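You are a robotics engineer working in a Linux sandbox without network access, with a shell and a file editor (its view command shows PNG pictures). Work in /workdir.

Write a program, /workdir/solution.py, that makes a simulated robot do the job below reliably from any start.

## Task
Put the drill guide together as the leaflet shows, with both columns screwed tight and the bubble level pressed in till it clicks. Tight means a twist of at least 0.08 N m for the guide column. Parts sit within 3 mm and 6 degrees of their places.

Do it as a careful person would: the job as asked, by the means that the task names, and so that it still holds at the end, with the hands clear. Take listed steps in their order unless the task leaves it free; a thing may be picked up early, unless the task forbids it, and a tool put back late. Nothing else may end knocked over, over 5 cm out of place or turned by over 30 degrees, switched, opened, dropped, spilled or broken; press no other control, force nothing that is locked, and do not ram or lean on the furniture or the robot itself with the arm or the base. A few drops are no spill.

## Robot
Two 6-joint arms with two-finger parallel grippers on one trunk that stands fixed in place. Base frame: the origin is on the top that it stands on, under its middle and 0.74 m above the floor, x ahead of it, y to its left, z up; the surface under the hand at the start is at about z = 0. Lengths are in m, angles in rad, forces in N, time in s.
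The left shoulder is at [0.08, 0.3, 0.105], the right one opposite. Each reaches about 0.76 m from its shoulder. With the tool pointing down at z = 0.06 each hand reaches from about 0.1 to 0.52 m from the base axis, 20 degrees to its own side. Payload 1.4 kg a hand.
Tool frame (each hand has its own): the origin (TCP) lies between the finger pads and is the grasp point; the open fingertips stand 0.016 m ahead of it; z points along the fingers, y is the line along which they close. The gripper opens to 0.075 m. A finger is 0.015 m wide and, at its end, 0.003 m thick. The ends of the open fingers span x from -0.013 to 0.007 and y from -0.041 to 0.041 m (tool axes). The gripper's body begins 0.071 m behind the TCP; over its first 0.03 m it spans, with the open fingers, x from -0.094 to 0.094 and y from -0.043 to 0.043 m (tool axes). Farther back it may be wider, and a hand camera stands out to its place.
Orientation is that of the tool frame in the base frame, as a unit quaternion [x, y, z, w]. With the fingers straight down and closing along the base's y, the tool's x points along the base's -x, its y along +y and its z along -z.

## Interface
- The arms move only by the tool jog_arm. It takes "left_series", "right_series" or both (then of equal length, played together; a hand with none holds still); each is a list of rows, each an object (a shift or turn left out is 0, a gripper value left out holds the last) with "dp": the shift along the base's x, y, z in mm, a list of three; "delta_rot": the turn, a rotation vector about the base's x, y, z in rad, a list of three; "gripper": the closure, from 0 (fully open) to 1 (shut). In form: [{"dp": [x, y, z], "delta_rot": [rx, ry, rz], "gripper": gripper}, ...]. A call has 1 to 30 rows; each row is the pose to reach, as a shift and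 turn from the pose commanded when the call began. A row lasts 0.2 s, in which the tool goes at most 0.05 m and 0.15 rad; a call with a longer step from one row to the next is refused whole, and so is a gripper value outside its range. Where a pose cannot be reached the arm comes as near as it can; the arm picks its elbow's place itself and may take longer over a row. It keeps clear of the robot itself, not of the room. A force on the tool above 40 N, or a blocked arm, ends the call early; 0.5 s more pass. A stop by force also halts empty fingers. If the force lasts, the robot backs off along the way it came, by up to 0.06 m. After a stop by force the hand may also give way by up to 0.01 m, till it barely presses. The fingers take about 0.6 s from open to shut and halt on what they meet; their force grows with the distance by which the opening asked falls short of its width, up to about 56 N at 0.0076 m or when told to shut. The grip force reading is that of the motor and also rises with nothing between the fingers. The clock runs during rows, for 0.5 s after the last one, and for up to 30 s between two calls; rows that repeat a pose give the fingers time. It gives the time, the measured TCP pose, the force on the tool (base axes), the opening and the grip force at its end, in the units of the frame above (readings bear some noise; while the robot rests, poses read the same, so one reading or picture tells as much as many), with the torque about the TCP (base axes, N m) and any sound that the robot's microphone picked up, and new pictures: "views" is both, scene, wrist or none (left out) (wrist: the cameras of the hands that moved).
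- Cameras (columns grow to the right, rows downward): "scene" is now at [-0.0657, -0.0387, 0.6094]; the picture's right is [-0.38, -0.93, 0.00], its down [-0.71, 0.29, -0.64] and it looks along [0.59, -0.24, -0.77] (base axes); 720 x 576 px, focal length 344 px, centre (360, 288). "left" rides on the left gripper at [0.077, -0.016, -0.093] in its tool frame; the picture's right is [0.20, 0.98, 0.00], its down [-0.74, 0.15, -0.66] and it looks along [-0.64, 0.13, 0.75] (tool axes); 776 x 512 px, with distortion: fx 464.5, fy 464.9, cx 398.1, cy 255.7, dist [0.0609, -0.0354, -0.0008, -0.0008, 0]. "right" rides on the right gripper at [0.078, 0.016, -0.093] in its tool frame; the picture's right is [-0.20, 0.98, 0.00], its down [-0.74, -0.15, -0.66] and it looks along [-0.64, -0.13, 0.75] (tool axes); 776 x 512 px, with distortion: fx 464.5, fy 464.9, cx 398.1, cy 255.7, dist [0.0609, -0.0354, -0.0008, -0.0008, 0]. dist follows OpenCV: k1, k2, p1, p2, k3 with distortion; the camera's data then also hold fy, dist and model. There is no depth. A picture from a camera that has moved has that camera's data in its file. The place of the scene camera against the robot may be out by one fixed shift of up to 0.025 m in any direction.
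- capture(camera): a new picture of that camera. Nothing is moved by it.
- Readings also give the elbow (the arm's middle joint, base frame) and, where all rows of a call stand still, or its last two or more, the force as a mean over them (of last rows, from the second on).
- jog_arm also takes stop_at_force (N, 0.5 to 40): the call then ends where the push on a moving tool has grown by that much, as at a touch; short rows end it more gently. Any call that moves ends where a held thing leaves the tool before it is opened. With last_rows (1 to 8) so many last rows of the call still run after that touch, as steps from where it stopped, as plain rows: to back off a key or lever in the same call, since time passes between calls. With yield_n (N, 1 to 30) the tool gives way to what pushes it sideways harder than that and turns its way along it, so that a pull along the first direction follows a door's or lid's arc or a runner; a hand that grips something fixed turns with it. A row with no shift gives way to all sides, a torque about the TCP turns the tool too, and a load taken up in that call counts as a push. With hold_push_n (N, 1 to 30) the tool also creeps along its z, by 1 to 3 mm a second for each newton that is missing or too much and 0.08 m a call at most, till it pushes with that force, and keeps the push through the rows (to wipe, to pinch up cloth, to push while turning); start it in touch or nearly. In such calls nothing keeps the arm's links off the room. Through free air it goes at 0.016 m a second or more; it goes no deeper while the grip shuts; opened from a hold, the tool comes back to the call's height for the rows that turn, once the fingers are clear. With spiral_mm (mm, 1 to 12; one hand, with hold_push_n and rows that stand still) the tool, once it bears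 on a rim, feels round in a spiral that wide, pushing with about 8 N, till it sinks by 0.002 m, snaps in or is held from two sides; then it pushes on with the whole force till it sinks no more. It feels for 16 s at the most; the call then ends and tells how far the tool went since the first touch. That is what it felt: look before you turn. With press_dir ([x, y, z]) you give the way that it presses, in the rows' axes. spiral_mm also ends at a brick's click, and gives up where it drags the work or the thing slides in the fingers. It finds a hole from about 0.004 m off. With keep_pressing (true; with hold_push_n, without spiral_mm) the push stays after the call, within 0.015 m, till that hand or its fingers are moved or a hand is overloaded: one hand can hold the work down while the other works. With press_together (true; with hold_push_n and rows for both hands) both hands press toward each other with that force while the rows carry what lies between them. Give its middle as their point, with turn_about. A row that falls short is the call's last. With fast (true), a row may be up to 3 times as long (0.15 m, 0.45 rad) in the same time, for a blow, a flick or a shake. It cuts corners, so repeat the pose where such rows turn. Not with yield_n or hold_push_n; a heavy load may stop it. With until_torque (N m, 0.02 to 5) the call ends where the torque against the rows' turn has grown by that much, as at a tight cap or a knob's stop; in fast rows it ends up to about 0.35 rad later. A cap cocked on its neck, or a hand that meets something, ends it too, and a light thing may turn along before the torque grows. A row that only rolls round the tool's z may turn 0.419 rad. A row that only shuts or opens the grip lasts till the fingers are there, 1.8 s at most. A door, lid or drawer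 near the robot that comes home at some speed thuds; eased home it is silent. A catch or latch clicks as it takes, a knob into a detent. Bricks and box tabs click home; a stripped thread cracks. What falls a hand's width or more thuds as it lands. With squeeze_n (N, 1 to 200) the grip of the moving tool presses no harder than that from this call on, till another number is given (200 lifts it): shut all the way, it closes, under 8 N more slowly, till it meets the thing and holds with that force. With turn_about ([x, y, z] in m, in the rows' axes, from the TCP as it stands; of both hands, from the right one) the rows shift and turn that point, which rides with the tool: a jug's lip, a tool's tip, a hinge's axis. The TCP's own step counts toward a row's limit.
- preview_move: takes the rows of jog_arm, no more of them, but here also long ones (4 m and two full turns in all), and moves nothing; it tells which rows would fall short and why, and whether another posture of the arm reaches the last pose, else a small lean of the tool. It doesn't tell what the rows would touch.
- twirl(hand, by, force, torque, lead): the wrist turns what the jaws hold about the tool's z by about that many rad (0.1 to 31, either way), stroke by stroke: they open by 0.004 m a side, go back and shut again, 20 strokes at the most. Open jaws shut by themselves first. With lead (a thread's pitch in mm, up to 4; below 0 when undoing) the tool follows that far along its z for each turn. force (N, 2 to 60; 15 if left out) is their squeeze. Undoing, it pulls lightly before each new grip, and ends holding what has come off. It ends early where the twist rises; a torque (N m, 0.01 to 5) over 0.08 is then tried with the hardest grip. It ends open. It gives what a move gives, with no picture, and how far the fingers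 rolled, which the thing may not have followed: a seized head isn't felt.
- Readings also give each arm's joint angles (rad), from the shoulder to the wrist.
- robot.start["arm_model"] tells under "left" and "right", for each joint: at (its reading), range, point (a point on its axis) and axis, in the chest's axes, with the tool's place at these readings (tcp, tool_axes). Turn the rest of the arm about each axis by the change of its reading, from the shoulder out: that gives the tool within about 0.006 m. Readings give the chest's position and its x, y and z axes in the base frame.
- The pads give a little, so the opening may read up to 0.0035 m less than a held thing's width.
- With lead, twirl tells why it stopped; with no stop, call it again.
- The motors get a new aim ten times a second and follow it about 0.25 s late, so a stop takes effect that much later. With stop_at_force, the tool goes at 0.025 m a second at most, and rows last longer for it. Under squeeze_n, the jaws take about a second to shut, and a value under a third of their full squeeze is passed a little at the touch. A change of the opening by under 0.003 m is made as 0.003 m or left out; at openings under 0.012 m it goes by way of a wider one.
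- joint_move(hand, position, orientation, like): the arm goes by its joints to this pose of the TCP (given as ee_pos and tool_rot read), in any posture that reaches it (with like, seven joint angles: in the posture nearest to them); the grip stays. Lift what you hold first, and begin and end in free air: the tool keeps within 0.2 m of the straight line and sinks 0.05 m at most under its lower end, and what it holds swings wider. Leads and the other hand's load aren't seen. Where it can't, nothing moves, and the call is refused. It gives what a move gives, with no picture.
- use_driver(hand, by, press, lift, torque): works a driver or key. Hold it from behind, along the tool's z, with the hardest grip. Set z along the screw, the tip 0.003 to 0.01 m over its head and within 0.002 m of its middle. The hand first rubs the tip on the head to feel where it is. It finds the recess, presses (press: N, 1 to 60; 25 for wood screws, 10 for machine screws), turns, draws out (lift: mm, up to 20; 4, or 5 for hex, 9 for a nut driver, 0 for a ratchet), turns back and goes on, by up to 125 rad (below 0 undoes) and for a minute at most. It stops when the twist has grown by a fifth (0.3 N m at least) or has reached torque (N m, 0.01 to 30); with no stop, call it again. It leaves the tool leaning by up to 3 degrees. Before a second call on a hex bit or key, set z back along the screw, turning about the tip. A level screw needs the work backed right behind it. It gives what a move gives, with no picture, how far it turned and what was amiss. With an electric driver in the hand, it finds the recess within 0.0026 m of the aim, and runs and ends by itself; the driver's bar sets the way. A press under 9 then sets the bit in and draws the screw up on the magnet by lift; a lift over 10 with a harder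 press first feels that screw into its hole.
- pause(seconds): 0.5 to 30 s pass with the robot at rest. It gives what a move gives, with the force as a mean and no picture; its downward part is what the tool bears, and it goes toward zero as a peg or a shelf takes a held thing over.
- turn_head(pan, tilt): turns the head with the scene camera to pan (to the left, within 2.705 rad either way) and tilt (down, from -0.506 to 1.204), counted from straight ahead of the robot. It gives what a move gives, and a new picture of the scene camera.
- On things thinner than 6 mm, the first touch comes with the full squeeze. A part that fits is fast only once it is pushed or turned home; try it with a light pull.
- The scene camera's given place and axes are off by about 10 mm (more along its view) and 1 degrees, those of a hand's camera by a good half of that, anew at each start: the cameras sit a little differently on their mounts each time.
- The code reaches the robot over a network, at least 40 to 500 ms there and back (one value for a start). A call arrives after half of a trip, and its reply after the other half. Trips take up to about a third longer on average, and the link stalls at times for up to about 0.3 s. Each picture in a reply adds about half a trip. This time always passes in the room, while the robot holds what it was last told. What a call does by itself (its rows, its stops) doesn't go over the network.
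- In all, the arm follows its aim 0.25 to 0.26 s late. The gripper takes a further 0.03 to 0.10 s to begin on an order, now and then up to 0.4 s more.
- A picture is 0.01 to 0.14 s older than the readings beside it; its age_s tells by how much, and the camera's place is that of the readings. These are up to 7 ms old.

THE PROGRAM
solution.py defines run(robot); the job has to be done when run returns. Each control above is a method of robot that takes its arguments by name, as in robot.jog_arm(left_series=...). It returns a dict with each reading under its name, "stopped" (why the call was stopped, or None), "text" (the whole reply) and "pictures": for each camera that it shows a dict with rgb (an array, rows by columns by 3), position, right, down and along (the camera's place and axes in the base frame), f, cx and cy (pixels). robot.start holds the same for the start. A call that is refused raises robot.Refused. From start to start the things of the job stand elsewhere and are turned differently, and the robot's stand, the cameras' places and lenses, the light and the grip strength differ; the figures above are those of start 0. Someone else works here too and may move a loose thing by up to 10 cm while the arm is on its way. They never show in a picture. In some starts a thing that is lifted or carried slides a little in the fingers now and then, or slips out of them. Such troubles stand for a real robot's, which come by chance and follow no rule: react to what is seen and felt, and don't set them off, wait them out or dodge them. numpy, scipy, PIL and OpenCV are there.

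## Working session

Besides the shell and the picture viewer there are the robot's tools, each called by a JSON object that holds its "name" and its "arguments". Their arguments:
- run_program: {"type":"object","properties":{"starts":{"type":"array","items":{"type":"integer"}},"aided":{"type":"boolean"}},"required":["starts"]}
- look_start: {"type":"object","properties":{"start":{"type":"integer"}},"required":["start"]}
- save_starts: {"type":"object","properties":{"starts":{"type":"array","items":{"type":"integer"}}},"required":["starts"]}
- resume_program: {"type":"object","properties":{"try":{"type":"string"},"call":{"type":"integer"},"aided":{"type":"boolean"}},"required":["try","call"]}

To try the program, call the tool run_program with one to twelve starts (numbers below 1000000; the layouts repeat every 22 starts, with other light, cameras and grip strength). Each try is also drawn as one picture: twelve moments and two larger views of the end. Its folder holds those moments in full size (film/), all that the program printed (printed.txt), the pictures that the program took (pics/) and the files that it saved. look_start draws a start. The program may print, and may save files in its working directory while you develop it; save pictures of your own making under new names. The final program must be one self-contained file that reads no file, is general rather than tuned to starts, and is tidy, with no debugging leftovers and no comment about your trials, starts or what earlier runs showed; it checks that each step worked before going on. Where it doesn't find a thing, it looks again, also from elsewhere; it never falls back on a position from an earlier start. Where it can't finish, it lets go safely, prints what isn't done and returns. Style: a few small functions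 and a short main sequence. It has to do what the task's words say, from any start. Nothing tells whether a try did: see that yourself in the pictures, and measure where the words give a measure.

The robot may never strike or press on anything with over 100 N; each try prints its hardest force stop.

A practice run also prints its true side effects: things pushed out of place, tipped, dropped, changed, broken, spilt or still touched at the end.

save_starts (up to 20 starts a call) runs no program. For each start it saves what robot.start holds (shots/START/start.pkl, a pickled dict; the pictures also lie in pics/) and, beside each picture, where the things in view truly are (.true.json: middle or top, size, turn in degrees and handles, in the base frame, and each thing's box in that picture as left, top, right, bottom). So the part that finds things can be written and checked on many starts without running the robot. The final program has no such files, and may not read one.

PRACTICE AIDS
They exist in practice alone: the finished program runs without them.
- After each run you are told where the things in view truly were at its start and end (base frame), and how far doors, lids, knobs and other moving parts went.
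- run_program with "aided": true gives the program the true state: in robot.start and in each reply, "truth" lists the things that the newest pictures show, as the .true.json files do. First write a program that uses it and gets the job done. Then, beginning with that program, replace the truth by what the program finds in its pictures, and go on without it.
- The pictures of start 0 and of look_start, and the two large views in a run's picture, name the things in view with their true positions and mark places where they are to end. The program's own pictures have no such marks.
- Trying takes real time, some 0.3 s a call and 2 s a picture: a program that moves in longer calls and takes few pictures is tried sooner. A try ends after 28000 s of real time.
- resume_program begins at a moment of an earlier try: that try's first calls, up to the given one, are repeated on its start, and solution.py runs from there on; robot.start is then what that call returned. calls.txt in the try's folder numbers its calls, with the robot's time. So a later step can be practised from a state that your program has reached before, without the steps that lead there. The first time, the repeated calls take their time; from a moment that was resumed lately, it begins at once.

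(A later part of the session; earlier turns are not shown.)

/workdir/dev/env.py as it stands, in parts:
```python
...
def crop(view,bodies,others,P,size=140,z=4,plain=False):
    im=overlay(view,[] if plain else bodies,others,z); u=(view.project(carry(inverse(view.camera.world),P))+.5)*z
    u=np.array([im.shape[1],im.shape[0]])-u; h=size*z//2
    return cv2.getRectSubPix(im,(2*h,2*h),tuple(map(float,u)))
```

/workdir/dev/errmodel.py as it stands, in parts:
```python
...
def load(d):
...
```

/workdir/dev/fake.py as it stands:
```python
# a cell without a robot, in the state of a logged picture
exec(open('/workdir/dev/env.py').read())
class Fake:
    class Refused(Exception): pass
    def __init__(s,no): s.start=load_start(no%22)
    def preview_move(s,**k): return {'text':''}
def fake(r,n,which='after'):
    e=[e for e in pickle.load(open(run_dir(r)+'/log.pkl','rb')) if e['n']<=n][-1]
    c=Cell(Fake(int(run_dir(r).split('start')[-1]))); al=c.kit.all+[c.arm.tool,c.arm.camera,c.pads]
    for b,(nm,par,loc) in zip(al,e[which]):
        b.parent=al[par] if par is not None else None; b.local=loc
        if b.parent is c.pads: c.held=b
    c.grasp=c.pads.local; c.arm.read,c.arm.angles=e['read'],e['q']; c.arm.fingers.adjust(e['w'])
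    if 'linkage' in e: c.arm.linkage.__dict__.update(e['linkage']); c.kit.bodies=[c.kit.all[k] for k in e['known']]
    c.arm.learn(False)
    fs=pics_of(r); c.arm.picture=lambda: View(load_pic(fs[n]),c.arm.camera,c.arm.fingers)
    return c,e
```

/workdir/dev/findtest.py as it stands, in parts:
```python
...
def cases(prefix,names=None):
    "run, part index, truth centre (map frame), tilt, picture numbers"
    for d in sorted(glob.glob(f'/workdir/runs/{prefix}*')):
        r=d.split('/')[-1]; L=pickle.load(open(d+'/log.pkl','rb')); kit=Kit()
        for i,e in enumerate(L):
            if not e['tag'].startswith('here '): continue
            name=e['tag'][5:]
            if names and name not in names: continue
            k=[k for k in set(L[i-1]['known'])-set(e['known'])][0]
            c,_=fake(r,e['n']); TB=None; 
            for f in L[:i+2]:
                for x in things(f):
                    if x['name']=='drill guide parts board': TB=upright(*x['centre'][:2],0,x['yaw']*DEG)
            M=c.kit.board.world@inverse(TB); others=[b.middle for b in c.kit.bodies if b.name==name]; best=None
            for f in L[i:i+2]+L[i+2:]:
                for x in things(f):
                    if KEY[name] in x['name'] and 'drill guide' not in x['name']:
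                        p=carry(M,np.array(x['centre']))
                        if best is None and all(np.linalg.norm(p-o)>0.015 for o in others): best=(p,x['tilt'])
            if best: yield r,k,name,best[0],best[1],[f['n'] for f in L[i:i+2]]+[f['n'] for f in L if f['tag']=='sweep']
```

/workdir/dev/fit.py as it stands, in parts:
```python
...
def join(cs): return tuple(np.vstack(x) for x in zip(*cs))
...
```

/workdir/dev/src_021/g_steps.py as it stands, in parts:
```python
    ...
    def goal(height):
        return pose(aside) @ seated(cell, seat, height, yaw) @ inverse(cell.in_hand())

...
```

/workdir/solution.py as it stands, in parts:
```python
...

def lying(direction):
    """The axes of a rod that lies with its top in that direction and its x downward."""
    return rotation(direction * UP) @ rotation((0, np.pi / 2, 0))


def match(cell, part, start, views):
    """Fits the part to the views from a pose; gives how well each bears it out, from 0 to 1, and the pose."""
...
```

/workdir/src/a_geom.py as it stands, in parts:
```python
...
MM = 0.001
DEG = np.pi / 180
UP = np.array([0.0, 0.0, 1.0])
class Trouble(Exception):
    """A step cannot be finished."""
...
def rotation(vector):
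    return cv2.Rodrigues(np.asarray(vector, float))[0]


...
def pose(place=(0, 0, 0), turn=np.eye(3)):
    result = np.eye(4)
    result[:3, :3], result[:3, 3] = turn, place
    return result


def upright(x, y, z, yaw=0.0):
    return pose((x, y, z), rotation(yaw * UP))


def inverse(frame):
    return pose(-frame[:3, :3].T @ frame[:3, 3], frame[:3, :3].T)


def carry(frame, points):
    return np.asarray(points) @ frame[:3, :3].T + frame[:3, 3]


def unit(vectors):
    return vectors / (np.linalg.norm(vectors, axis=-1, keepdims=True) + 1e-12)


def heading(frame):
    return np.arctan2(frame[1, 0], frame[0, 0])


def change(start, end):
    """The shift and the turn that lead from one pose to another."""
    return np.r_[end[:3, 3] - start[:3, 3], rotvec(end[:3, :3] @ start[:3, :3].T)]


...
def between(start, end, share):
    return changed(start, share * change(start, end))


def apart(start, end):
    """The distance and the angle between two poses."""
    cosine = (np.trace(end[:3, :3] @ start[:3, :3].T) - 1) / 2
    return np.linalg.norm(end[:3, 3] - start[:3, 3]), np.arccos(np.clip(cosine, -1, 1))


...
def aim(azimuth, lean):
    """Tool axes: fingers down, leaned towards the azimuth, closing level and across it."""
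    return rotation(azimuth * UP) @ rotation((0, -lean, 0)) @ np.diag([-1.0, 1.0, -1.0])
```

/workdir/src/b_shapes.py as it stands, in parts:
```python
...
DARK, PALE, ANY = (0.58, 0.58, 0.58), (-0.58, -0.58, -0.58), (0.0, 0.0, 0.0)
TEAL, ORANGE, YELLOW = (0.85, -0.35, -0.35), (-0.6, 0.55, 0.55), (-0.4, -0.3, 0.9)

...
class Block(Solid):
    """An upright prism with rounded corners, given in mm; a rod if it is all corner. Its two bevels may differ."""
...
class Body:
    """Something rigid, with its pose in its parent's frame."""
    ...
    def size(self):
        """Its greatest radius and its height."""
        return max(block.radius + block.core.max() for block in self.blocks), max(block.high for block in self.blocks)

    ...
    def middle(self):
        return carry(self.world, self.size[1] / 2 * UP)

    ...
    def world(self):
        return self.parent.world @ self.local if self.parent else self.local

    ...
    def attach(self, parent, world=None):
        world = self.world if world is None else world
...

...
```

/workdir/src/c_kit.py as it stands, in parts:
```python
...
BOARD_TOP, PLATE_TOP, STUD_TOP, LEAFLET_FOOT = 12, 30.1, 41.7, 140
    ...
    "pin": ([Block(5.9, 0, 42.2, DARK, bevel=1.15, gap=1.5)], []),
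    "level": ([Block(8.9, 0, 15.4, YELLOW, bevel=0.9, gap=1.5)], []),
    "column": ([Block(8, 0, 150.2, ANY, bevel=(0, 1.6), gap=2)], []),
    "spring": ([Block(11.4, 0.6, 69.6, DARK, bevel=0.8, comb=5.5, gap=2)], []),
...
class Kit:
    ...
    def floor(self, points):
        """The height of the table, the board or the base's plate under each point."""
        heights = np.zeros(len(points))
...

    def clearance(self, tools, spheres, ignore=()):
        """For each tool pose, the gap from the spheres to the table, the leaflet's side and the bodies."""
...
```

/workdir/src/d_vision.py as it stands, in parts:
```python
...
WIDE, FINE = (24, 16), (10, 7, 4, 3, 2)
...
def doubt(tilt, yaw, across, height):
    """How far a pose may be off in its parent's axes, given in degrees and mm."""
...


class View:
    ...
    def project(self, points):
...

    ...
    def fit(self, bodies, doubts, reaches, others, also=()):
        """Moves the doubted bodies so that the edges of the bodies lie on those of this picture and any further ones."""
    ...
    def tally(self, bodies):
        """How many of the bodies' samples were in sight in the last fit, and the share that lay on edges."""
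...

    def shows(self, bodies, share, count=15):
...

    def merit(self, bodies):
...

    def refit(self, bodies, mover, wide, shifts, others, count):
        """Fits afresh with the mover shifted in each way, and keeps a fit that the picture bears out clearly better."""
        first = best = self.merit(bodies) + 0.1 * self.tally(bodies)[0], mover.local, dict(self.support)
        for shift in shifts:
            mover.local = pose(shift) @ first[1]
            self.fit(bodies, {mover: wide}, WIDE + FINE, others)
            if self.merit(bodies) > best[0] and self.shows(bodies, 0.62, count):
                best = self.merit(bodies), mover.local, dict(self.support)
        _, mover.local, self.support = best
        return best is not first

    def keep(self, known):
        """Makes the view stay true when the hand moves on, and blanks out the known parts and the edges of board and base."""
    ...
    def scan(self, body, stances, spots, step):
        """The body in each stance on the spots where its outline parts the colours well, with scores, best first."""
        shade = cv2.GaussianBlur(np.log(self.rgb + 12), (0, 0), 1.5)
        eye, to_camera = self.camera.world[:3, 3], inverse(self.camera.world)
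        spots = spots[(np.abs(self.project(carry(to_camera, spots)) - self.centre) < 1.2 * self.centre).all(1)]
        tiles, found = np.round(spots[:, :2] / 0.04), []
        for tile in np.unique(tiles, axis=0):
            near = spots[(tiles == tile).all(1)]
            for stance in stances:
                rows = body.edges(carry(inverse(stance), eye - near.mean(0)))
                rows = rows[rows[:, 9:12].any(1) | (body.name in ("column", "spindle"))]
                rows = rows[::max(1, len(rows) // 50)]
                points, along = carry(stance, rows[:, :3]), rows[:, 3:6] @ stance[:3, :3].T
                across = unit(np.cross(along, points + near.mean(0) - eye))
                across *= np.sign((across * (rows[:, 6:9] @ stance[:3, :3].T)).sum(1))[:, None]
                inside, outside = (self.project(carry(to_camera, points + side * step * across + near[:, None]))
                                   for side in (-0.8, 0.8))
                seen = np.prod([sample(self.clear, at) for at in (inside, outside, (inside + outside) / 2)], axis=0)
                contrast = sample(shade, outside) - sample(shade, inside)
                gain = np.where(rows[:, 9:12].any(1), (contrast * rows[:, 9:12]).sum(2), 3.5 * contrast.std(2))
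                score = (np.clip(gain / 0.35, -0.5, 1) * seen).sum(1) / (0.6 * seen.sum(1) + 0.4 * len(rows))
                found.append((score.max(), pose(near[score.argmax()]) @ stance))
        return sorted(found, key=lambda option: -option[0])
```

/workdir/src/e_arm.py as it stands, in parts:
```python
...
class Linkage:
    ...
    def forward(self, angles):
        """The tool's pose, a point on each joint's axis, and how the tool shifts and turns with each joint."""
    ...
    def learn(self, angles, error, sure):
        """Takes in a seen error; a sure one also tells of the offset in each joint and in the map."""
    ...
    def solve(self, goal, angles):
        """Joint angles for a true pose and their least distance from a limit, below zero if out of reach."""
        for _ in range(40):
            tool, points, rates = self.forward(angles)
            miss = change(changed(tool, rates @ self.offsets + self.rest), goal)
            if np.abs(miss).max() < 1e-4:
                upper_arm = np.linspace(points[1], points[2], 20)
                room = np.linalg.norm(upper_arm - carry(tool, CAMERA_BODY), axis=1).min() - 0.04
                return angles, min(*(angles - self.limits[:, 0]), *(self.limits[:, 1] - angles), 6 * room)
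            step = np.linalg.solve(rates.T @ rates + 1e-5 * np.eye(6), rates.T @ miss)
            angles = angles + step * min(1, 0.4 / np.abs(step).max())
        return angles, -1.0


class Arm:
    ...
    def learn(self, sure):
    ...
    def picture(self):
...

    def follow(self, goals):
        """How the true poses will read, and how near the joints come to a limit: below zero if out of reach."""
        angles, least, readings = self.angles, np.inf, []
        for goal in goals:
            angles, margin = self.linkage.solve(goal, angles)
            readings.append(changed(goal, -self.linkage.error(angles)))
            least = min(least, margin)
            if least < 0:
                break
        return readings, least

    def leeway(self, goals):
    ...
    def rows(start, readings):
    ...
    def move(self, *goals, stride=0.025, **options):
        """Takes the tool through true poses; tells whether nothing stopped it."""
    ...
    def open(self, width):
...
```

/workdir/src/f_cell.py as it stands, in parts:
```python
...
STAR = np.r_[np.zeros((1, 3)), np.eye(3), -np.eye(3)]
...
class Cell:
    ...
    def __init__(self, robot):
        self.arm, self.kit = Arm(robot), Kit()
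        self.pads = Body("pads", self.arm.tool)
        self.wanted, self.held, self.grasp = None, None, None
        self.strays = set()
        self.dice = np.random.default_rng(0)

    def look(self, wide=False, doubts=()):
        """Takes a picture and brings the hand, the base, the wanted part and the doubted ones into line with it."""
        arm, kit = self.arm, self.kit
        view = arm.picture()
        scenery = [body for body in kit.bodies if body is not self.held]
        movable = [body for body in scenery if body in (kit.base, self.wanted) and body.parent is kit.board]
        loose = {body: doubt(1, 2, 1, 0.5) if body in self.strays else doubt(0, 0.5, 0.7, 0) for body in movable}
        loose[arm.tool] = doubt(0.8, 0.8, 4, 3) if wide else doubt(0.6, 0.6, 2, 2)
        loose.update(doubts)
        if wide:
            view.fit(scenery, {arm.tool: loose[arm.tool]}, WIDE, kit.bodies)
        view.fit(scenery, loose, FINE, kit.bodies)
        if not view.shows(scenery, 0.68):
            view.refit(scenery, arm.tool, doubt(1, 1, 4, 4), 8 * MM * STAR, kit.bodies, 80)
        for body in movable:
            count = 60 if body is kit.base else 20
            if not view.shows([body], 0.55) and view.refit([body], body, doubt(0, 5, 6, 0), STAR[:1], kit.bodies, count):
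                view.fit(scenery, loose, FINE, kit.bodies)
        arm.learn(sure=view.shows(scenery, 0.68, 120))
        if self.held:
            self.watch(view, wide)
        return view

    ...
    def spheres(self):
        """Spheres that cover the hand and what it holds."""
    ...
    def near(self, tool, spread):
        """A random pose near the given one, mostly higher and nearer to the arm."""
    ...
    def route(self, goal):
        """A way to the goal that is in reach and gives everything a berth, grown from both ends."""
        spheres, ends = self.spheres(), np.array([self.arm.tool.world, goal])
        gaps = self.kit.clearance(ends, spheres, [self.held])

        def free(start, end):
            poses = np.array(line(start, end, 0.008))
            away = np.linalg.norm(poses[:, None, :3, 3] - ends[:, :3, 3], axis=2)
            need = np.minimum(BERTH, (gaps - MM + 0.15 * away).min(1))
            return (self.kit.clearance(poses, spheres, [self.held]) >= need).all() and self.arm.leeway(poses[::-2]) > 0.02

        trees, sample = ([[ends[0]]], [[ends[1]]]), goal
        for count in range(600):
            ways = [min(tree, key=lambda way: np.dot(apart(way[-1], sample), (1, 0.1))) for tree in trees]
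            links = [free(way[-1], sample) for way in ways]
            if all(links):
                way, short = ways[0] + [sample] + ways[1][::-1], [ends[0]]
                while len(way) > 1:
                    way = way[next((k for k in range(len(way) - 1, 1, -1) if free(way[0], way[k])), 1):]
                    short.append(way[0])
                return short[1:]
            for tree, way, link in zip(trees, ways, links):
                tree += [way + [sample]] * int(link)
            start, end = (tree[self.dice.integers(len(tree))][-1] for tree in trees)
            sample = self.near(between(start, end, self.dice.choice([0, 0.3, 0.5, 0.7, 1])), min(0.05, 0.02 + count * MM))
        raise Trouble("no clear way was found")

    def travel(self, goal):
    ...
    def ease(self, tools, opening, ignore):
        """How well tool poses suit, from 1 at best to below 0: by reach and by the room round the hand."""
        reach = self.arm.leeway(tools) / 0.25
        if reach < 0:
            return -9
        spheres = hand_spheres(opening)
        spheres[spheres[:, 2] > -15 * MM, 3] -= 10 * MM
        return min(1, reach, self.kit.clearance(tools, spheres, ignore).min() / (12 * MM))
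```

View /tmp/a.png

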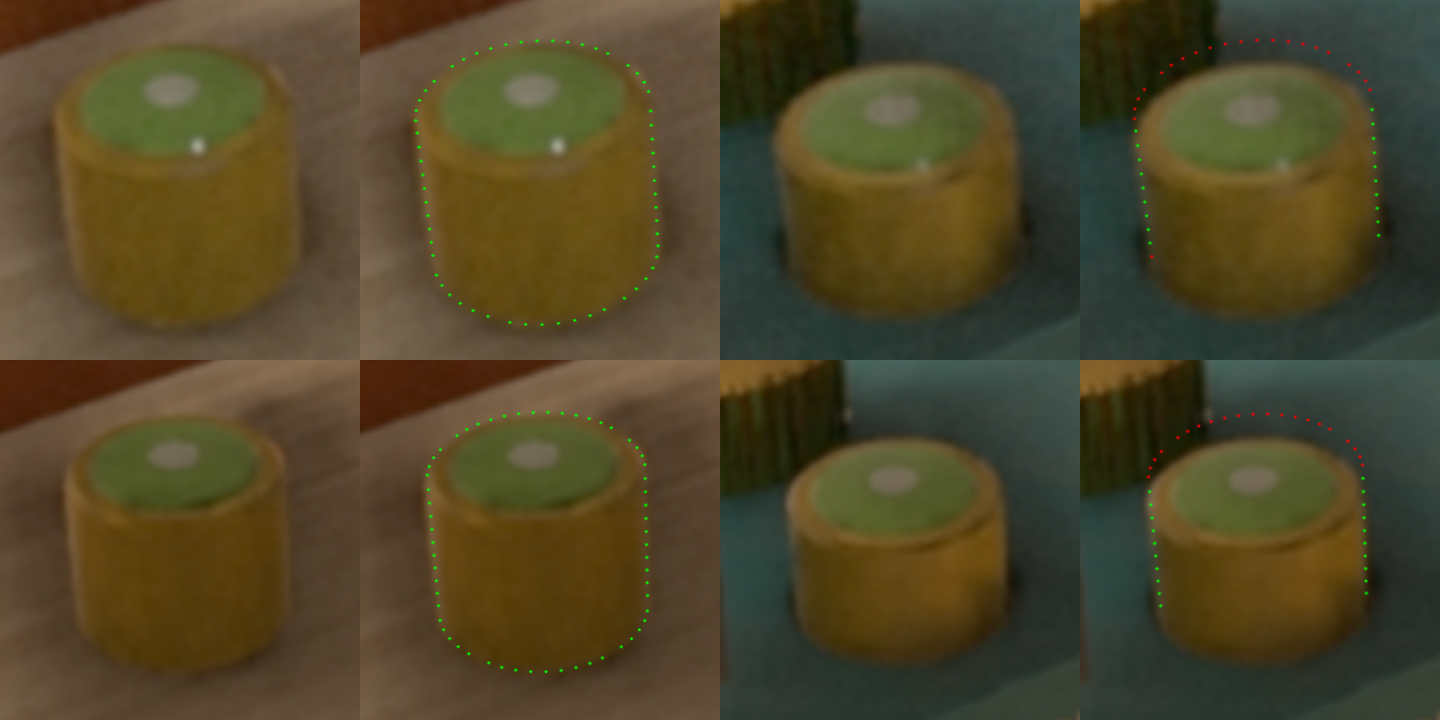

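```bash
cd /workdir && mkdir -p dev/src_023 && cp src/*.py dev/src_023/ && python - <<'E'
def sub(p,a,b):
    s=open(p).read(); assert s.count(a)==1,(p,a,s.count(a)); open(p,'w').write(s.replace(a,b))
sub('src/a_geom.py','''def change(start, end):''','''def first(option):
    return option[0]


def change(start, end):''')
open('src/a_geom.py','a').write('''def lying(direction):
    """The axes of a rod that lies with its top in that direction and its x downward."""
    return rotation(direction * UP) @ rotation((0, np.pi / 2, 0))


''')
sub('src/b_shapes.py','TEAL, ORANGE, YELLOW = (0.85, -0.35, -0.35), (-0.6, 0.55, 0.55), (-0.4, -0.3, 0.9)','TEAL, ORANGE, YELLOW, GREEN = (0.85, -0.35, -0.35), (-0.6, 0.55, 0.55), (-0.4, -0.3, 0.9), (0.8, -0.6, 0.0)')
sub('src/c_kit.py','"level": ([Block(8.9, 0, 15.4, YELLOW, bevel=0.9, gap=1.5)], []),','"level": ([Block(8.9, 0, 15.4, YELLOW, bevel=0.9, gap=1.5), Block(6.9, 15.2, 15.4, GREEN, bevel=0.01, gap=1.5)], []),')
sub('src/c_kit.py','[Block(8, 0, 150.2, ANY, bevel=(0, 1.6), gap=2)]','[Block(8, 0, 150.2, ANY, bevel=(0, 1.6), gap=2), Block(4.2, 0, 0.2, DARK, bevel=0.01, gap=1)]')
sub('src/d_vision.py','''        first = best = self.merit(bodies) + 0.1 * self.tally(bodies)[0], mover.local, dict(self.support)
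        for shift in shifts:
            mover.local = pose(shift) @ first[1]''','''        old = best = self.merit(bodies) + 0.1 * self.tally(bodies)[0], mover.local, dict(self.support)
        for shift in shifts:
            mover.local = pose(shift) @ old[1]''')
sub('src/d_vision.py','return best is not first','return best is not old')
sub('src/d_vision.py','return sorted(found, key=lambda option: -option[0])','return sorted(found, key=first, reverse=True)')
sub('src/d_vision.py','3.5 * contrast.std(2))','2.5 * contrast.std(2) + 0.4 * np.abs(contrast.mean(2)))')
sub('src/e_arm.py','''            angles = angles + step * min(1, 0.4 / np.abs(step).max())
''','''            angles = angles + step * min(1, 0.4 / np.abs(step).max())
            angles[5] = (angles[5] + np.pi) % (2 * np.pi) - np.pi
''')
sub('src/e_arm.py','''    def follow(self, goals):''','''    def swing(self, goal, share):
        """The pose that the tool passes when all joints turn evenly towards the goal."""
        angles = self.linkage.solve(goal, self.angles)[0]
        return self.linkage.forward(self.angles + share * (angles - self.angles))[0]

    def follow(self, goals):''')
sub('src/f_cell.py','self.wanted, self.held, self.grasp = None, None, None','self.wanted, self.held, self.lost, self.grasp = None, None, None, None')
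sub('src/f_cell.py','''    def look(self, wide=False, doubts=()):''','''    def known(self):
        return [body for body in self.kit.bodies if body is not self.lost]

    def look(self, wide=False, doubts=()):''')
sub('src/f_cell.py','''        view = arm.picture()
        scenery = [body for body in kit.bodies if body is not self.held]''','''        view, known = arm.picture(), self.known()
        scenery = [body for body in known if body is not self.held]''')
s=open('src/f_cell.py').read(); i,j=s.index('        if wide:\n'),s.index('        arm.learn(sure')
s=s[:i]+s[i:j].replace('kit.bodies','known')+s[j:]; open('src/f_cell.py','w').write(s)
sub('src/f_cell.py','''            sample = self.near(between(start, end, self.dice.choice([0, 0.3, 0.5, 0.7, 1])), min(0.05, 0.02 + count * MM))''',
'''            share = self.dice.choice([0, 0.25, 0.5, 0.75, 1])
            centre = self.arm.swing(goal, share) if count % 2 else between(start, end, share)
            sample = self.near(centre, min(0.05, 0.02 + count * MM))''')
sub('src/f_cell.py','''        spheres[spheres[:, 2] > -15 * MM, 3] -= 10 * MM
        return min(1, reach, self.kit.clearance(tools, spheres, ignore).min() / (12 * MM))''','''        tips = spheres[:, 2] > -15 * MM
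        at_tips, behind = (self.kit.clearance(tools, spheres[chosen], ignore).min() / MM for chosen in (tips, ~tips))
        return min(1, reach, behind / 12, (at_tips + 10) / 12, at_tips / 2 + 0.5)''')
E
cat > src/g_find.py <<'E'
# ---------------------------------------------------------------- finding things

# Tool poses from which the board is first looked at: place, azimuth, lean.
SURVEY = (((0.41, -0.13, 0.12), 80, 10), ((0.35, -0.16, 0.12), 85, 5), ((0.26, -0.18, 0.12), 85, 5))
# Points on and round the board (mm) at which a search looks, each along an azimuth.
SWEEP = ((0, -80, 80), (-190, -60, 80), (190, -70, 60), (190, 70, 60), (0, 100, 80), (-190, 80, 80),
         (-130, -160, 10), (120, -160, 10), (-290, 0, 100), (300, -20, 20))


def grid(middle, span, step):
    ticks = np.arange(-int(span / step), int(span / step) + 1) * step
    return middle + np.stack(np.meshgrid(ticks, ticks, [0.0]), -1).reshape(-1, 3)


def locate(cell, mover, turns):
    """Finds the base in a new picture and moves the mover, itself or the board, to match."""
    arm, base = cell.arm, cell.kit.base
    view = arm.picture()
    stances = [upright(0, 0, 0, heading(base.world) + turn * DEG) for turn in range(-turns, turns + 1, 4)]
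    ahead = carry(arm.tool.world, (-0.04, 0, 0.1))
    found = view.scan(base, stances, grid(np.r_[ahead[:2], BOARD_TOP * MM], 0.2, 5 * MM), 5 * MM)[0][1]
    mover.attach(mover.parent, found @ inverse(base.world) @ mover.world)
    view.fit([base], {arm.tool: doubt(4, 4, 4, 4), mover: doubt(0, 3, 10, 0)}, WIDE + FINE, [])
    arm.learn(sure=False)
    return view.shows([base], 0.5, 60)


def survey(cell):
    """Fits the camera's mount to the fingers, finds the board by the base, and looks along it."""
    arm, board = cell.arm, cell.kit.board
    poses = [pose(place, aim(azimuth * DEG, lean * DEG)) for place, azimuth, lean in SURVEY]
    arm.move(pose((0.40, -0.22, 0.13), aim(60 * DEG, 10 * DEG)), poses[0])
    arm.picture().fit([arm.fingers], {arm.camera: doubt(0.5, 0.5, 6, 6)}, (40, 30) + WIDE + FINE, [])
    for tool in poses:
        arm.move(tool)
        board.local = np.eye(4)
        if locate(cell, board, 12):
            break
    else:
        raise Trouble("the base was not found")
    for tool in poses:
        arm.move(tool)
        cell.look(wide=True)


def glance(cell, point, azimuth=80):
    """Looks at the point, about along the azimuth, from a free pose that shows it beyond the fingertips."""
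    options, camera = [], cell.arm.camera.local[:3, 3]
    for turn in (0, 20, -20, 45, -45, 70, -70):
        for height, lean in ((0.12, 0), (0.13, 10), (0.15, 20), (0.18, 30), (0.22, 40)):
            turned = aim((azimuth + turn) * DEG, lean * DEG)
            sight = turned @ (-0.42, 0, 0.91)
            back = (height + turned[2] @ camera - point[2]) / sight[2]
            tool = pose(point + back * sight - turned @ camera, turned)
            room = cell.kit.clearance([tool], cell.spheres(), [cell.held])[0] / 0.025
            options.append((min(1, cell.arm.leeway([tool]) / 0.15, room) - abs(turn) / 150 - lean / 100, tool))
    view = cell.travel(max(options, key=first)[1])
    view.keep(cell.known())
    return view


def check_base(cell):
    """Makes sure of where the base is, as it or the whole board may have been moved."""
    kit = cell.kit
    for azimuth in (80, 40, 100):
        view = glance(cell, kit.base.middle, azimuth)
        if view.shows([kit.base], 0.55, 40):
            return
        locate(cell, kit.base if view.shows([kit.board], 0.6) else kit.board, 60)
    raise Trouble("the base was not found")


def flipped(part, frame):
    return frame @ pose(part.size[1] * UP, rotation((np.pi, 0, 0)))


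def stances(part):
    """The ways in which the part can rest on a flat top, with its middle over the origin."""
    radius, height = part.size
    if part.name == "carriage":
        return [upright(0, 0, 0, yaw * DEG) for yaw in range(-90, 90, 5)]
    turns = np.arange(0, np.pi * (1 if part.name in ("pin", "spring", "column") else 2), min(0.4, 12 * MM / height))
    on_end = [np.eye(4), flipped(part, np.eye(4))]
    return on_end + [pose(radius * UP, lying(turn)) @ pose(-height / 2 * UP) for turn in turns]


def candidates(cell, part, view, middle, span, count):
    """Resting poses round the middle that the view suggests for the part."""
    spots = grid(middle, span, 3 * MM)
    spots = spots[carry(inverse(cell.kit.board.world), spots)[:, 1] < (LEAFLET_FOOT + 15) * MM]
    spots[:, 2] = cell.kit.floor(spots)
    chosen = []
    for _, frame in view.scan(part, stances(part), spots, 3 * MM):
        if len(chosen) < count and all(np.dot(apart(frame, other), (1, 0.02)) > 0.015 for other in chosen):
            chosen.append(frame)
    return chosen


def match(cell, part, start, views):
    """Fits the part to the views from a pose; gives how well they bear it out, from 0 to 1, and the pose."""
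    pivot = Body("pivot", None, pose(carry(start, part.size[1] / 2 * UP)))
    part.attach(pivot, start)
    views[0].fit([part], {pivot: doubt(8, 6, 6, 6)}, WIDE[2 - len(views):] + FINE, cell.known(), views[1:])
    part.attach(cell.kit.board)
    counts, shares = np.array([view.tally([part]) for view in views]).T
    contrasts = [view.scan(part, [pose(-part.middle) @ part.world], part.middle[None], 2 * MM) for view in views]
    contrast = np.mean([found[0][0] if found else 0 for found in contrasts])
    return (counts @ shares / (counts.sum() + 10) + contrast) / 2, part.world


def polish(cell, part, starts, views):
    """The best match from any of the starts, tried also along the part's axis and with its ends swapped."""
    best = max((match(cell, part, start, views) for start in starts), key=first)
    if part.name == "carriage":
        return best
    starts = [best[1] @ pose(share * part.size[1] * UP) for share in (0, 0.08, -0.08, 0.16, -0.16, 0.3, -0.3)]
    best = max((match(cell, part, start, views) for start in starts), key=first)
    ends = []
    for start in (best[1], flipped(part, best[1])):
        score, frame = match(cell, part, start, views)
        ends.append((sum(view.merit([part]) for view in views) + 3 * frame[2, 2], score, frame))
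    return max(ends, key=first)[1:]


def standard(part, frame):
    """The same rest with the axes that the grasps expect: x downward, and of two like ends the handier as the top."""
    if part.name == "carriage":
        return frame @ upright(0, 0, 0, np.pi * (abs(heading(frame) - 0.2) > np.pi / 2))
    if part.name in ("pin", "spring") and frame[:3, 2] @ (0.3, -0.6, 1) < 0:
        frame = flipped(part, frame)
    return frame @ upright(0, 0, 0, np.arctan2(-frame[2, 1], -frame[2, 0]))


def find(cell, part, guesses):
    """Looks for the part where it was last and then all round the board, till two views bear it out."""
    kit, sure = cell.kit, 0.55 if part.name in ("column", "spindle") else 0.68
    below = part.middle * (1, 1, 0) + 0.025 * UP
    points = [(carry(kit.board.world, (x * MM, y * MM, 0.02)), azimuth) for x, y, azimuth in SWEEP]
    points = [(below, 80)] + sorted(points, key=lambda point: np.linalg.norm(point[0] - below))
    cell.lost, best = part, (0.0, guesses[0])
    for point, azimuth in points:
        part.attach(kit.board, best[1])
        view = glance(cell, point, azimuth)
        starts = guesses + candidates(cell, part, view, point, 0.2, 8)
        score, frame = max((match(cell, part, start, [view]) for start in starts), key=first)
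        if score > max(sure - 0.2, best[0] - 0.1):
            part.attach(kit.board, frame)
            views = [glance(cell, part.middle, azimuth) for azimuth in (20, 90)]
            starts = [start for view in views for start in candidates(cell, part, view, part.middle, 0.04, 4)]
            best = max(best, polish(cell, part, [frame] + guesses + starts, views), key=first)
        if best[0] > sure:
            break
    part.attach(kit.board, standard(part, best[1]))
    if best[0] < sure - 0.15:
        raise Trouble(f"the {part.name} was not found")
    cell.lost = None
    cell.strays.add(part)


E
cat > /tmp/t6.py <<'E'
exec(open('/workdir/dev/findtest.py').read())
C=pickle.load(open('/tmp/cases.pkl','rb'))
for r,k,name,p,tilt,ns in C:
    if name not in sys.argv[1:]: continue
    V=[]; t0=time.time()
    for n in ns:
        c,e=fake(r,n); 
        if n==ns[1]: c1,spot=c,e.get('spot',p)
        v=c.arm.picture(); v.keep(c.kit.bodies); V.append(v)
    c=c1; part=c.kit.all[k]
    def see(v):
        P=p+np.r_[STAR*min(0.06,part.size[1]/2)*(1,1,0)]
        return sample(v.clear,v.project(carry(inverse(v.camera.world),P))[None]).mean()-np.linalg.norm(v.camera.world[:3,3]-p)
    v=max(V[1:],key=see)
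    R=sorted([match(c,part,T,[v]) for T in candidates(c,part,v,p,0.2,8)],key=first,reverse=True)
    mid=lambda T:carry(T,part.size[1]/2*UP); far=lambda T:np.linalg.norm(mid(T)-p)/MM
    def q(w):
        a,b=[unit(x.camera.world[:3,3]-p) for x in (v,w)]
        return -9 if w is v else see(w)+0.6*min(1,np.arccos(a@b)/.5)
    w=max(V,key=q); o=[]
    wrong=next((x for x in R if far(x[1])>45),None)
    for x in (R[0],wrong):
        if x is None: continue
        st=[s for u in (v,w) for s in candidates(c,part,u,mid(x[1]),0.04,4)]
        s,T=polish(c,part,[x[1]]+st,[v,w]); o.append(f"one {x[0]:.2f} d{far(x[1]):.0f} two {s:.2f} d{np.round((mid(T)-p)/MM).astype(int)} t{np.arccos(T[2,2])/DEG:.0f}")
    print(r[9:],name[:4],'t',tilt,f'see {see(v):.2f} {see(w):.2f}',' | '.join(o),f'{time.time()-t0:.0f}s',flush=True)
E
(python /tmp/t6.py column spring carriage level > /tmp/o1.txt 2>&1 &) ; timeout 560 python /tmp/t6.py spindle pin bushing > /tmp/o2.txt 2>&1; sort -k2,2 -s /tmp/o1.txt /tmp/o2.txt
```

```text
0 bush t 0 see 0.79 0.74 one 0.78 d2 two 0.84 d[-1  2 -1] t2 8s
10 bush t 75 see 0.79 0.73 one 0.70 d6 two 0.67 d[0 1 1] t74 7s
3 bush t 43 see 0.62 0.50 one 0.43 d4 two 0.76 d[-1  2  0] t43 | one 0.16 d107 two 0.04 d[98 -1 -4] t86 10s
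4 bush t 90 see 0.76 0.77 one 0.78 d1 two 0.82 d[ 0 -1  0] t89 7s
5 bush t 90 see 0.78 0.60 one 0.70 d1 two 0.69 d[1 0 0] t90 8s
6 bush t 43 see 0.79 0.77 one 0.62 d1 two 0.61 d[ 1  1 -2] t89 7s
8 bush t 0 see 0.78 0.73 one 0.79 d1 two 0.80 d[0 0 0] t1 7s
9 bush t 75 see 0.74 0.42 one 0.87 d2 two 0.85 d[ 0 -1  1] t75 7s
0 carr t 0 see 0.73 0.77 one 0.93 d1 two 0.87 d[-1  0  1] t1 | one 0.65 d48 two 0.86 d[-1  0  1] t1 10s
10 carr t 0 see 0.71 0.79 one 0.94 d2 two 0.90 d[ 0 -2  0] t0 | one 0.61 d48 two 0.90 d[ 0 -2  0] t0 11s
3 carr t 0 see 0.72 0.74 one 0.95 d0 two 0.88 d[-2 -1  1] t0 | one 0.58 d48 two 0.88 d[-2 -1  1] t0 11s
4 carr t 0 see 0.70 0.75 one 0.94 d1 two 0.90 d[-1  1  1] t0 | one 0.60 d48 two 0.90 d[-1  1  1] t0 10s
5 carr t 0 see 0.71 0.75 one 0.96 d1 two 0.91 d[ 0 -1  0] t0 | one 0.60 d193 two 0.48 d[-105  161  -13] t30 12s
6 carr t 0 see 0.72 0.79 one 0.90 d1 two 0.89 d[0 0 0] t0 | one 0.59 d47 two 0.89 d[0 0 0] t0 10s
8 carr t 0 see 0.74 0.74 one 0.88 d1 two 0.88 d[-1  0  1] t0 | one 0.62 d48 two 0.87 d[-1  0  1] t0 9s
9 carr t 0 see 0.73 0.76 one 0.89 d2 two 0.87 d[1 0 0] t0 | one 0.58 d46 two 0.87 d[1 0 0] t0 9s
0 colu t 108 see 0.62 0.61 one 0.66 d135 two 0.57 d[144  20 -27] t84 | one 0.66 d135 two 0.57 d[144  20 -27] t84 19s
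10 colu t 90 see 0.79 0.50 one 0.76 d2 two 0.76 d[1 0 0] t89 | one 0.45 d52 two 0.76 d[1 0 0] t89 12s
3 colu t 90 see 0.58 0.30 one 0.69 d40 two 0.69 d[ -5  14 -11] t91 | one 0.57 d53 two 0.68 d[ -5  15 -11] t91 11s
4 colu t 90 see 0.65 0.61 one 0.72 d1 two 0.74 d[ 0 -2  3] t89 | one 0.40 d58 two 0.49 d[-72  36 -36] t80 12s
5 colu t 90 see 0.66 0.50 one 0.82 d1 two 0.80 d[-1  0 -1] t89 | one 0.54 d56 two 0.80 d[-1  1 -2] t90 12s
6 colu t 90 see 0.65 0.36 one 0.80 d2 two 0.73 d[0 0 0] t89 | one 0.46 d46 two 0.73 d[0 0 0] t89 12s
8 colu t 90 see 0.65 0.61 one 0.63 d3 two 0.70 d[ 0  0 -1] t90 | one 0.58 d151 two 0.56 d[  45 -133  -21] t102 13s
9 colu t 86 see 0.61 0.58 one 0.66 d8 two 0.75 d[10  1 -2] t83 | one 0.53 d111 two 0.55 d[44 52 20] t87 14s
0 leve t 0 see 0.78 0.72 one 0.88 d2 two 0.73 d[0 1 0] t2 | one 0.23 d173 two 0.29 d[166  25   0] t90 8s
10 leve t 180 see 0.78 0.74 one 0.89 d4 two 0.95 d[0 0 0] t179 7s
3 leve t 0 see 0.77 0.65 one 0.28 d143 two 0.31 d[109  32   1] t90 | one 0.28 d143 two 0.31 d[109  32   1] t90 7s
4 leve t 180 see 0.77 0.70 one 0.80 d2 two 0.92 d[-1  0  1] t177 | one 0.26 d204 two 0.35 d[177  41   3] t93 7s
5 leve t 0 see 0.78 0.71 one 0.86 d1 two 0.86 d[ 0 -1  0] t1 | one 0.25 d189 two 0.30 d[185  31   3] t88 8s
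6 leve t 0 see 0.69 0.62 one 0.81 d5 two 0.84 d[0 0 0] t2 9s
8 leve t 0 see 0.78 0.71 one 0.85 d1 two 0.84 d[0 0 0] t1 | one 0.34 d166 two 0.34 d[162  11   5] t89 8s
9 leve t 0 see 0.77 0.65 one 0.90 d2 two 0.82 d[ 1 -1  0] t2 6s
0 pin t 0 see 0.79 0.65 one 0.86 d9 two 0.74 d[-2  0  1] t5 | one 0.56 d71 two 0.51 d[-69  24  -4] t6 7s
10 pin t 0 see 0.79 0.76 one 0.74 d5 two 0.80 d[1 1 0] t3 | one 0.49 d63 two 0.58 d[-51  40 -15] t76 7s
3 pin t 0 see 0.79 0.61 one 0.84 d9 two 0.77 d[0 2 0] t3 6s
4 pin t 0 see 0.77 0.74 one 0.69 d3 two 0.76 d[2 0 0] t4 6s
5 pin t 90 see 0.79 0.79 one 0.94 d2 two 0.97 d[ 0 -1  0] t90 | one 0.76 d108 two 0.40 d[30 91 21] t83 7s
6 pin t 0 see 0.82 0.67 one 0.94 d3 two 0.94 d[0 0 0] t0 | one 0.74 d97 two 0.51 d[45 81 18] t85 6s
8 pin t 0 see 0.78 0.76 one 0.86 d8 two 0.73 d[-1 -1  0] t4 | one 0.57 d230 two 0.52 d[ 72 197 -32] t85 6s
9 pin t 0 see 0.80 0.76 one 0.78 d5 two 0.78 d[1 1 0] t5 | one 0.64 d83 two 0.62 d[ 73  41 -15] t88 7s
0 spin t 84 see 0.58 0.49 one 0.65 d3 two 0.64 d[-1  0  0] t81 | one 0.47 d55 two 0.48 d[ 20 -14  -7] t89 26s
10 spin t 84 see 0.62 0.56 one 0.63 d30 two 0.67 d[ 1 -1 -3] t80 | one 0.60 d270 two 0.60 d[175 221  -3] t103 34s
3 spin t 71 see 0.54 0.51 one 0.61 d28 two 0.70 d[ 0 -6  3] t77 | one 0.51 d67 two 0.47 d[-27 -31 -11] t90 26s
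4 spin t 79 see 0.63 0.42 one 0.71 d4 two 0.76 d[1 0 0] t78 | one 0.61 d199 two 0.45 d[191 -53   9] t89 30s
5 spin t 99 see 0.69 0.63 one 0.81 d4 two 0.81 d[0 0 0] t100 | one 0.55 d50 two 0.82 d[0 0 0] t100 31s
6 spin t 84 see -0.13 -0.22 one 0.54 d158 two 0.38 d[ -66 -136   -2] t92 | one 0.54 d158 two 0.38 d[ -66 -136   -2] t92 22s
8 spin t 84 see 0.44 0.41 one 0.64 d1 two 0.56 d[-1  0  0] t82 | one 0.49 d88 two 0.46 d[-67 -62  18] t103 22s
9 spin t 1 see 0.29 -0.32 one 0.68 d10 two 0.55 d[ 4  1 -1] t2 | one 0.61 d63 two 0.55 d[ 4  2 -1] t2 26s
0 spri t 90 see 0.63 0.61 one 0.82 d3 two 0.91 d[0 1 0] t89 | one 0.61 d153 two 0.54 d[138 -68  25] t99 6s
10 spri t 0 see 0.66 0.57 one 0.96 d1 two 0.85 d[0 0 0] t0 | one 0.50 d111 two 0.56 d[ 96  18 -26] t78 6s
3 spri t 0 see 0.75 0.67 one 0.84 d1 two 0.88 d[-1  1  0] t0 | one 0.50 d65 two 0.89 d[-1  1  0] t0 7s
4 spri t 0 see 0.80 0.74 one 0.93 d2 two 0.90 d[ 0 -2  0] t0 5s
5 spri t 0 see 0.75 0.66 one 0.87 d6 two 0.89 d[ 0 -1  0] t0 | one 0.65 d213 two 0.48 d[149 166 -51] t92 7s
6 spri t 0 see 0.81 0.80 one 0.92 d1 two 0.94 d[ 0 -1  0] t0 5s
8 spri t 0 see 0.75 0.66 one 0.86 d2 two 0.88 d[-1  0  0] t0 | one 0.50 d99 two 0.54 d[119   6 -18] t79 7s
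9 spri t 87 see 0.71 0.63 one 0.91 d5 two 0.91 d[0 0 0] t93 | one 0.60 d71 two 0.59 d[ -3 -52 -12] t92 7s
```

```bash
cd /workdir
cat > /tmp/t7.py <<'E'
exec(open('/workdir/dev/findtest.py').read())
C=pickle.load(open('/tmp/cases.pkl','rb')); rows=[]
for r,k,name,p,tilt,ns in C:
    if (r[9:],name) not in (('0','column'),('3','column'),('3','level'),('6','bushing')): continue
    V=[]
    for n in ns:
        c,e=fake(r,n); v=c.arm.picture(); v.keep(c.kit.bodies); V.append(v)
    part=c.kit.all[k]
    def see(v):
        P=p+np.r_[STAR*min(0.06,part.size[1]/2)*(1,1,0)]
        return sample(v.clear,v.project(carry(inverse(v.camera.world),P))[None]).mean()-np.linalg.norm(v.camera.world[:3,3]-p)
    ims=[]
    for v in sorted(V[1:],key=see)[::-1][:3]:
        v.rgb=v.rgb*(0.75+0.25*v.clear[:,:,None]); ims.append(crop(v,[],[],p,size=400 if name=='column' else 200,z=1 if name=='column' else 2,plain=True))
    rows.append(np.hstack(ims))
cv2.imwrite('/tmp/a.png',np.vstack(rows))
E
python /tmp/t7.py
```

```text
(no output)
```

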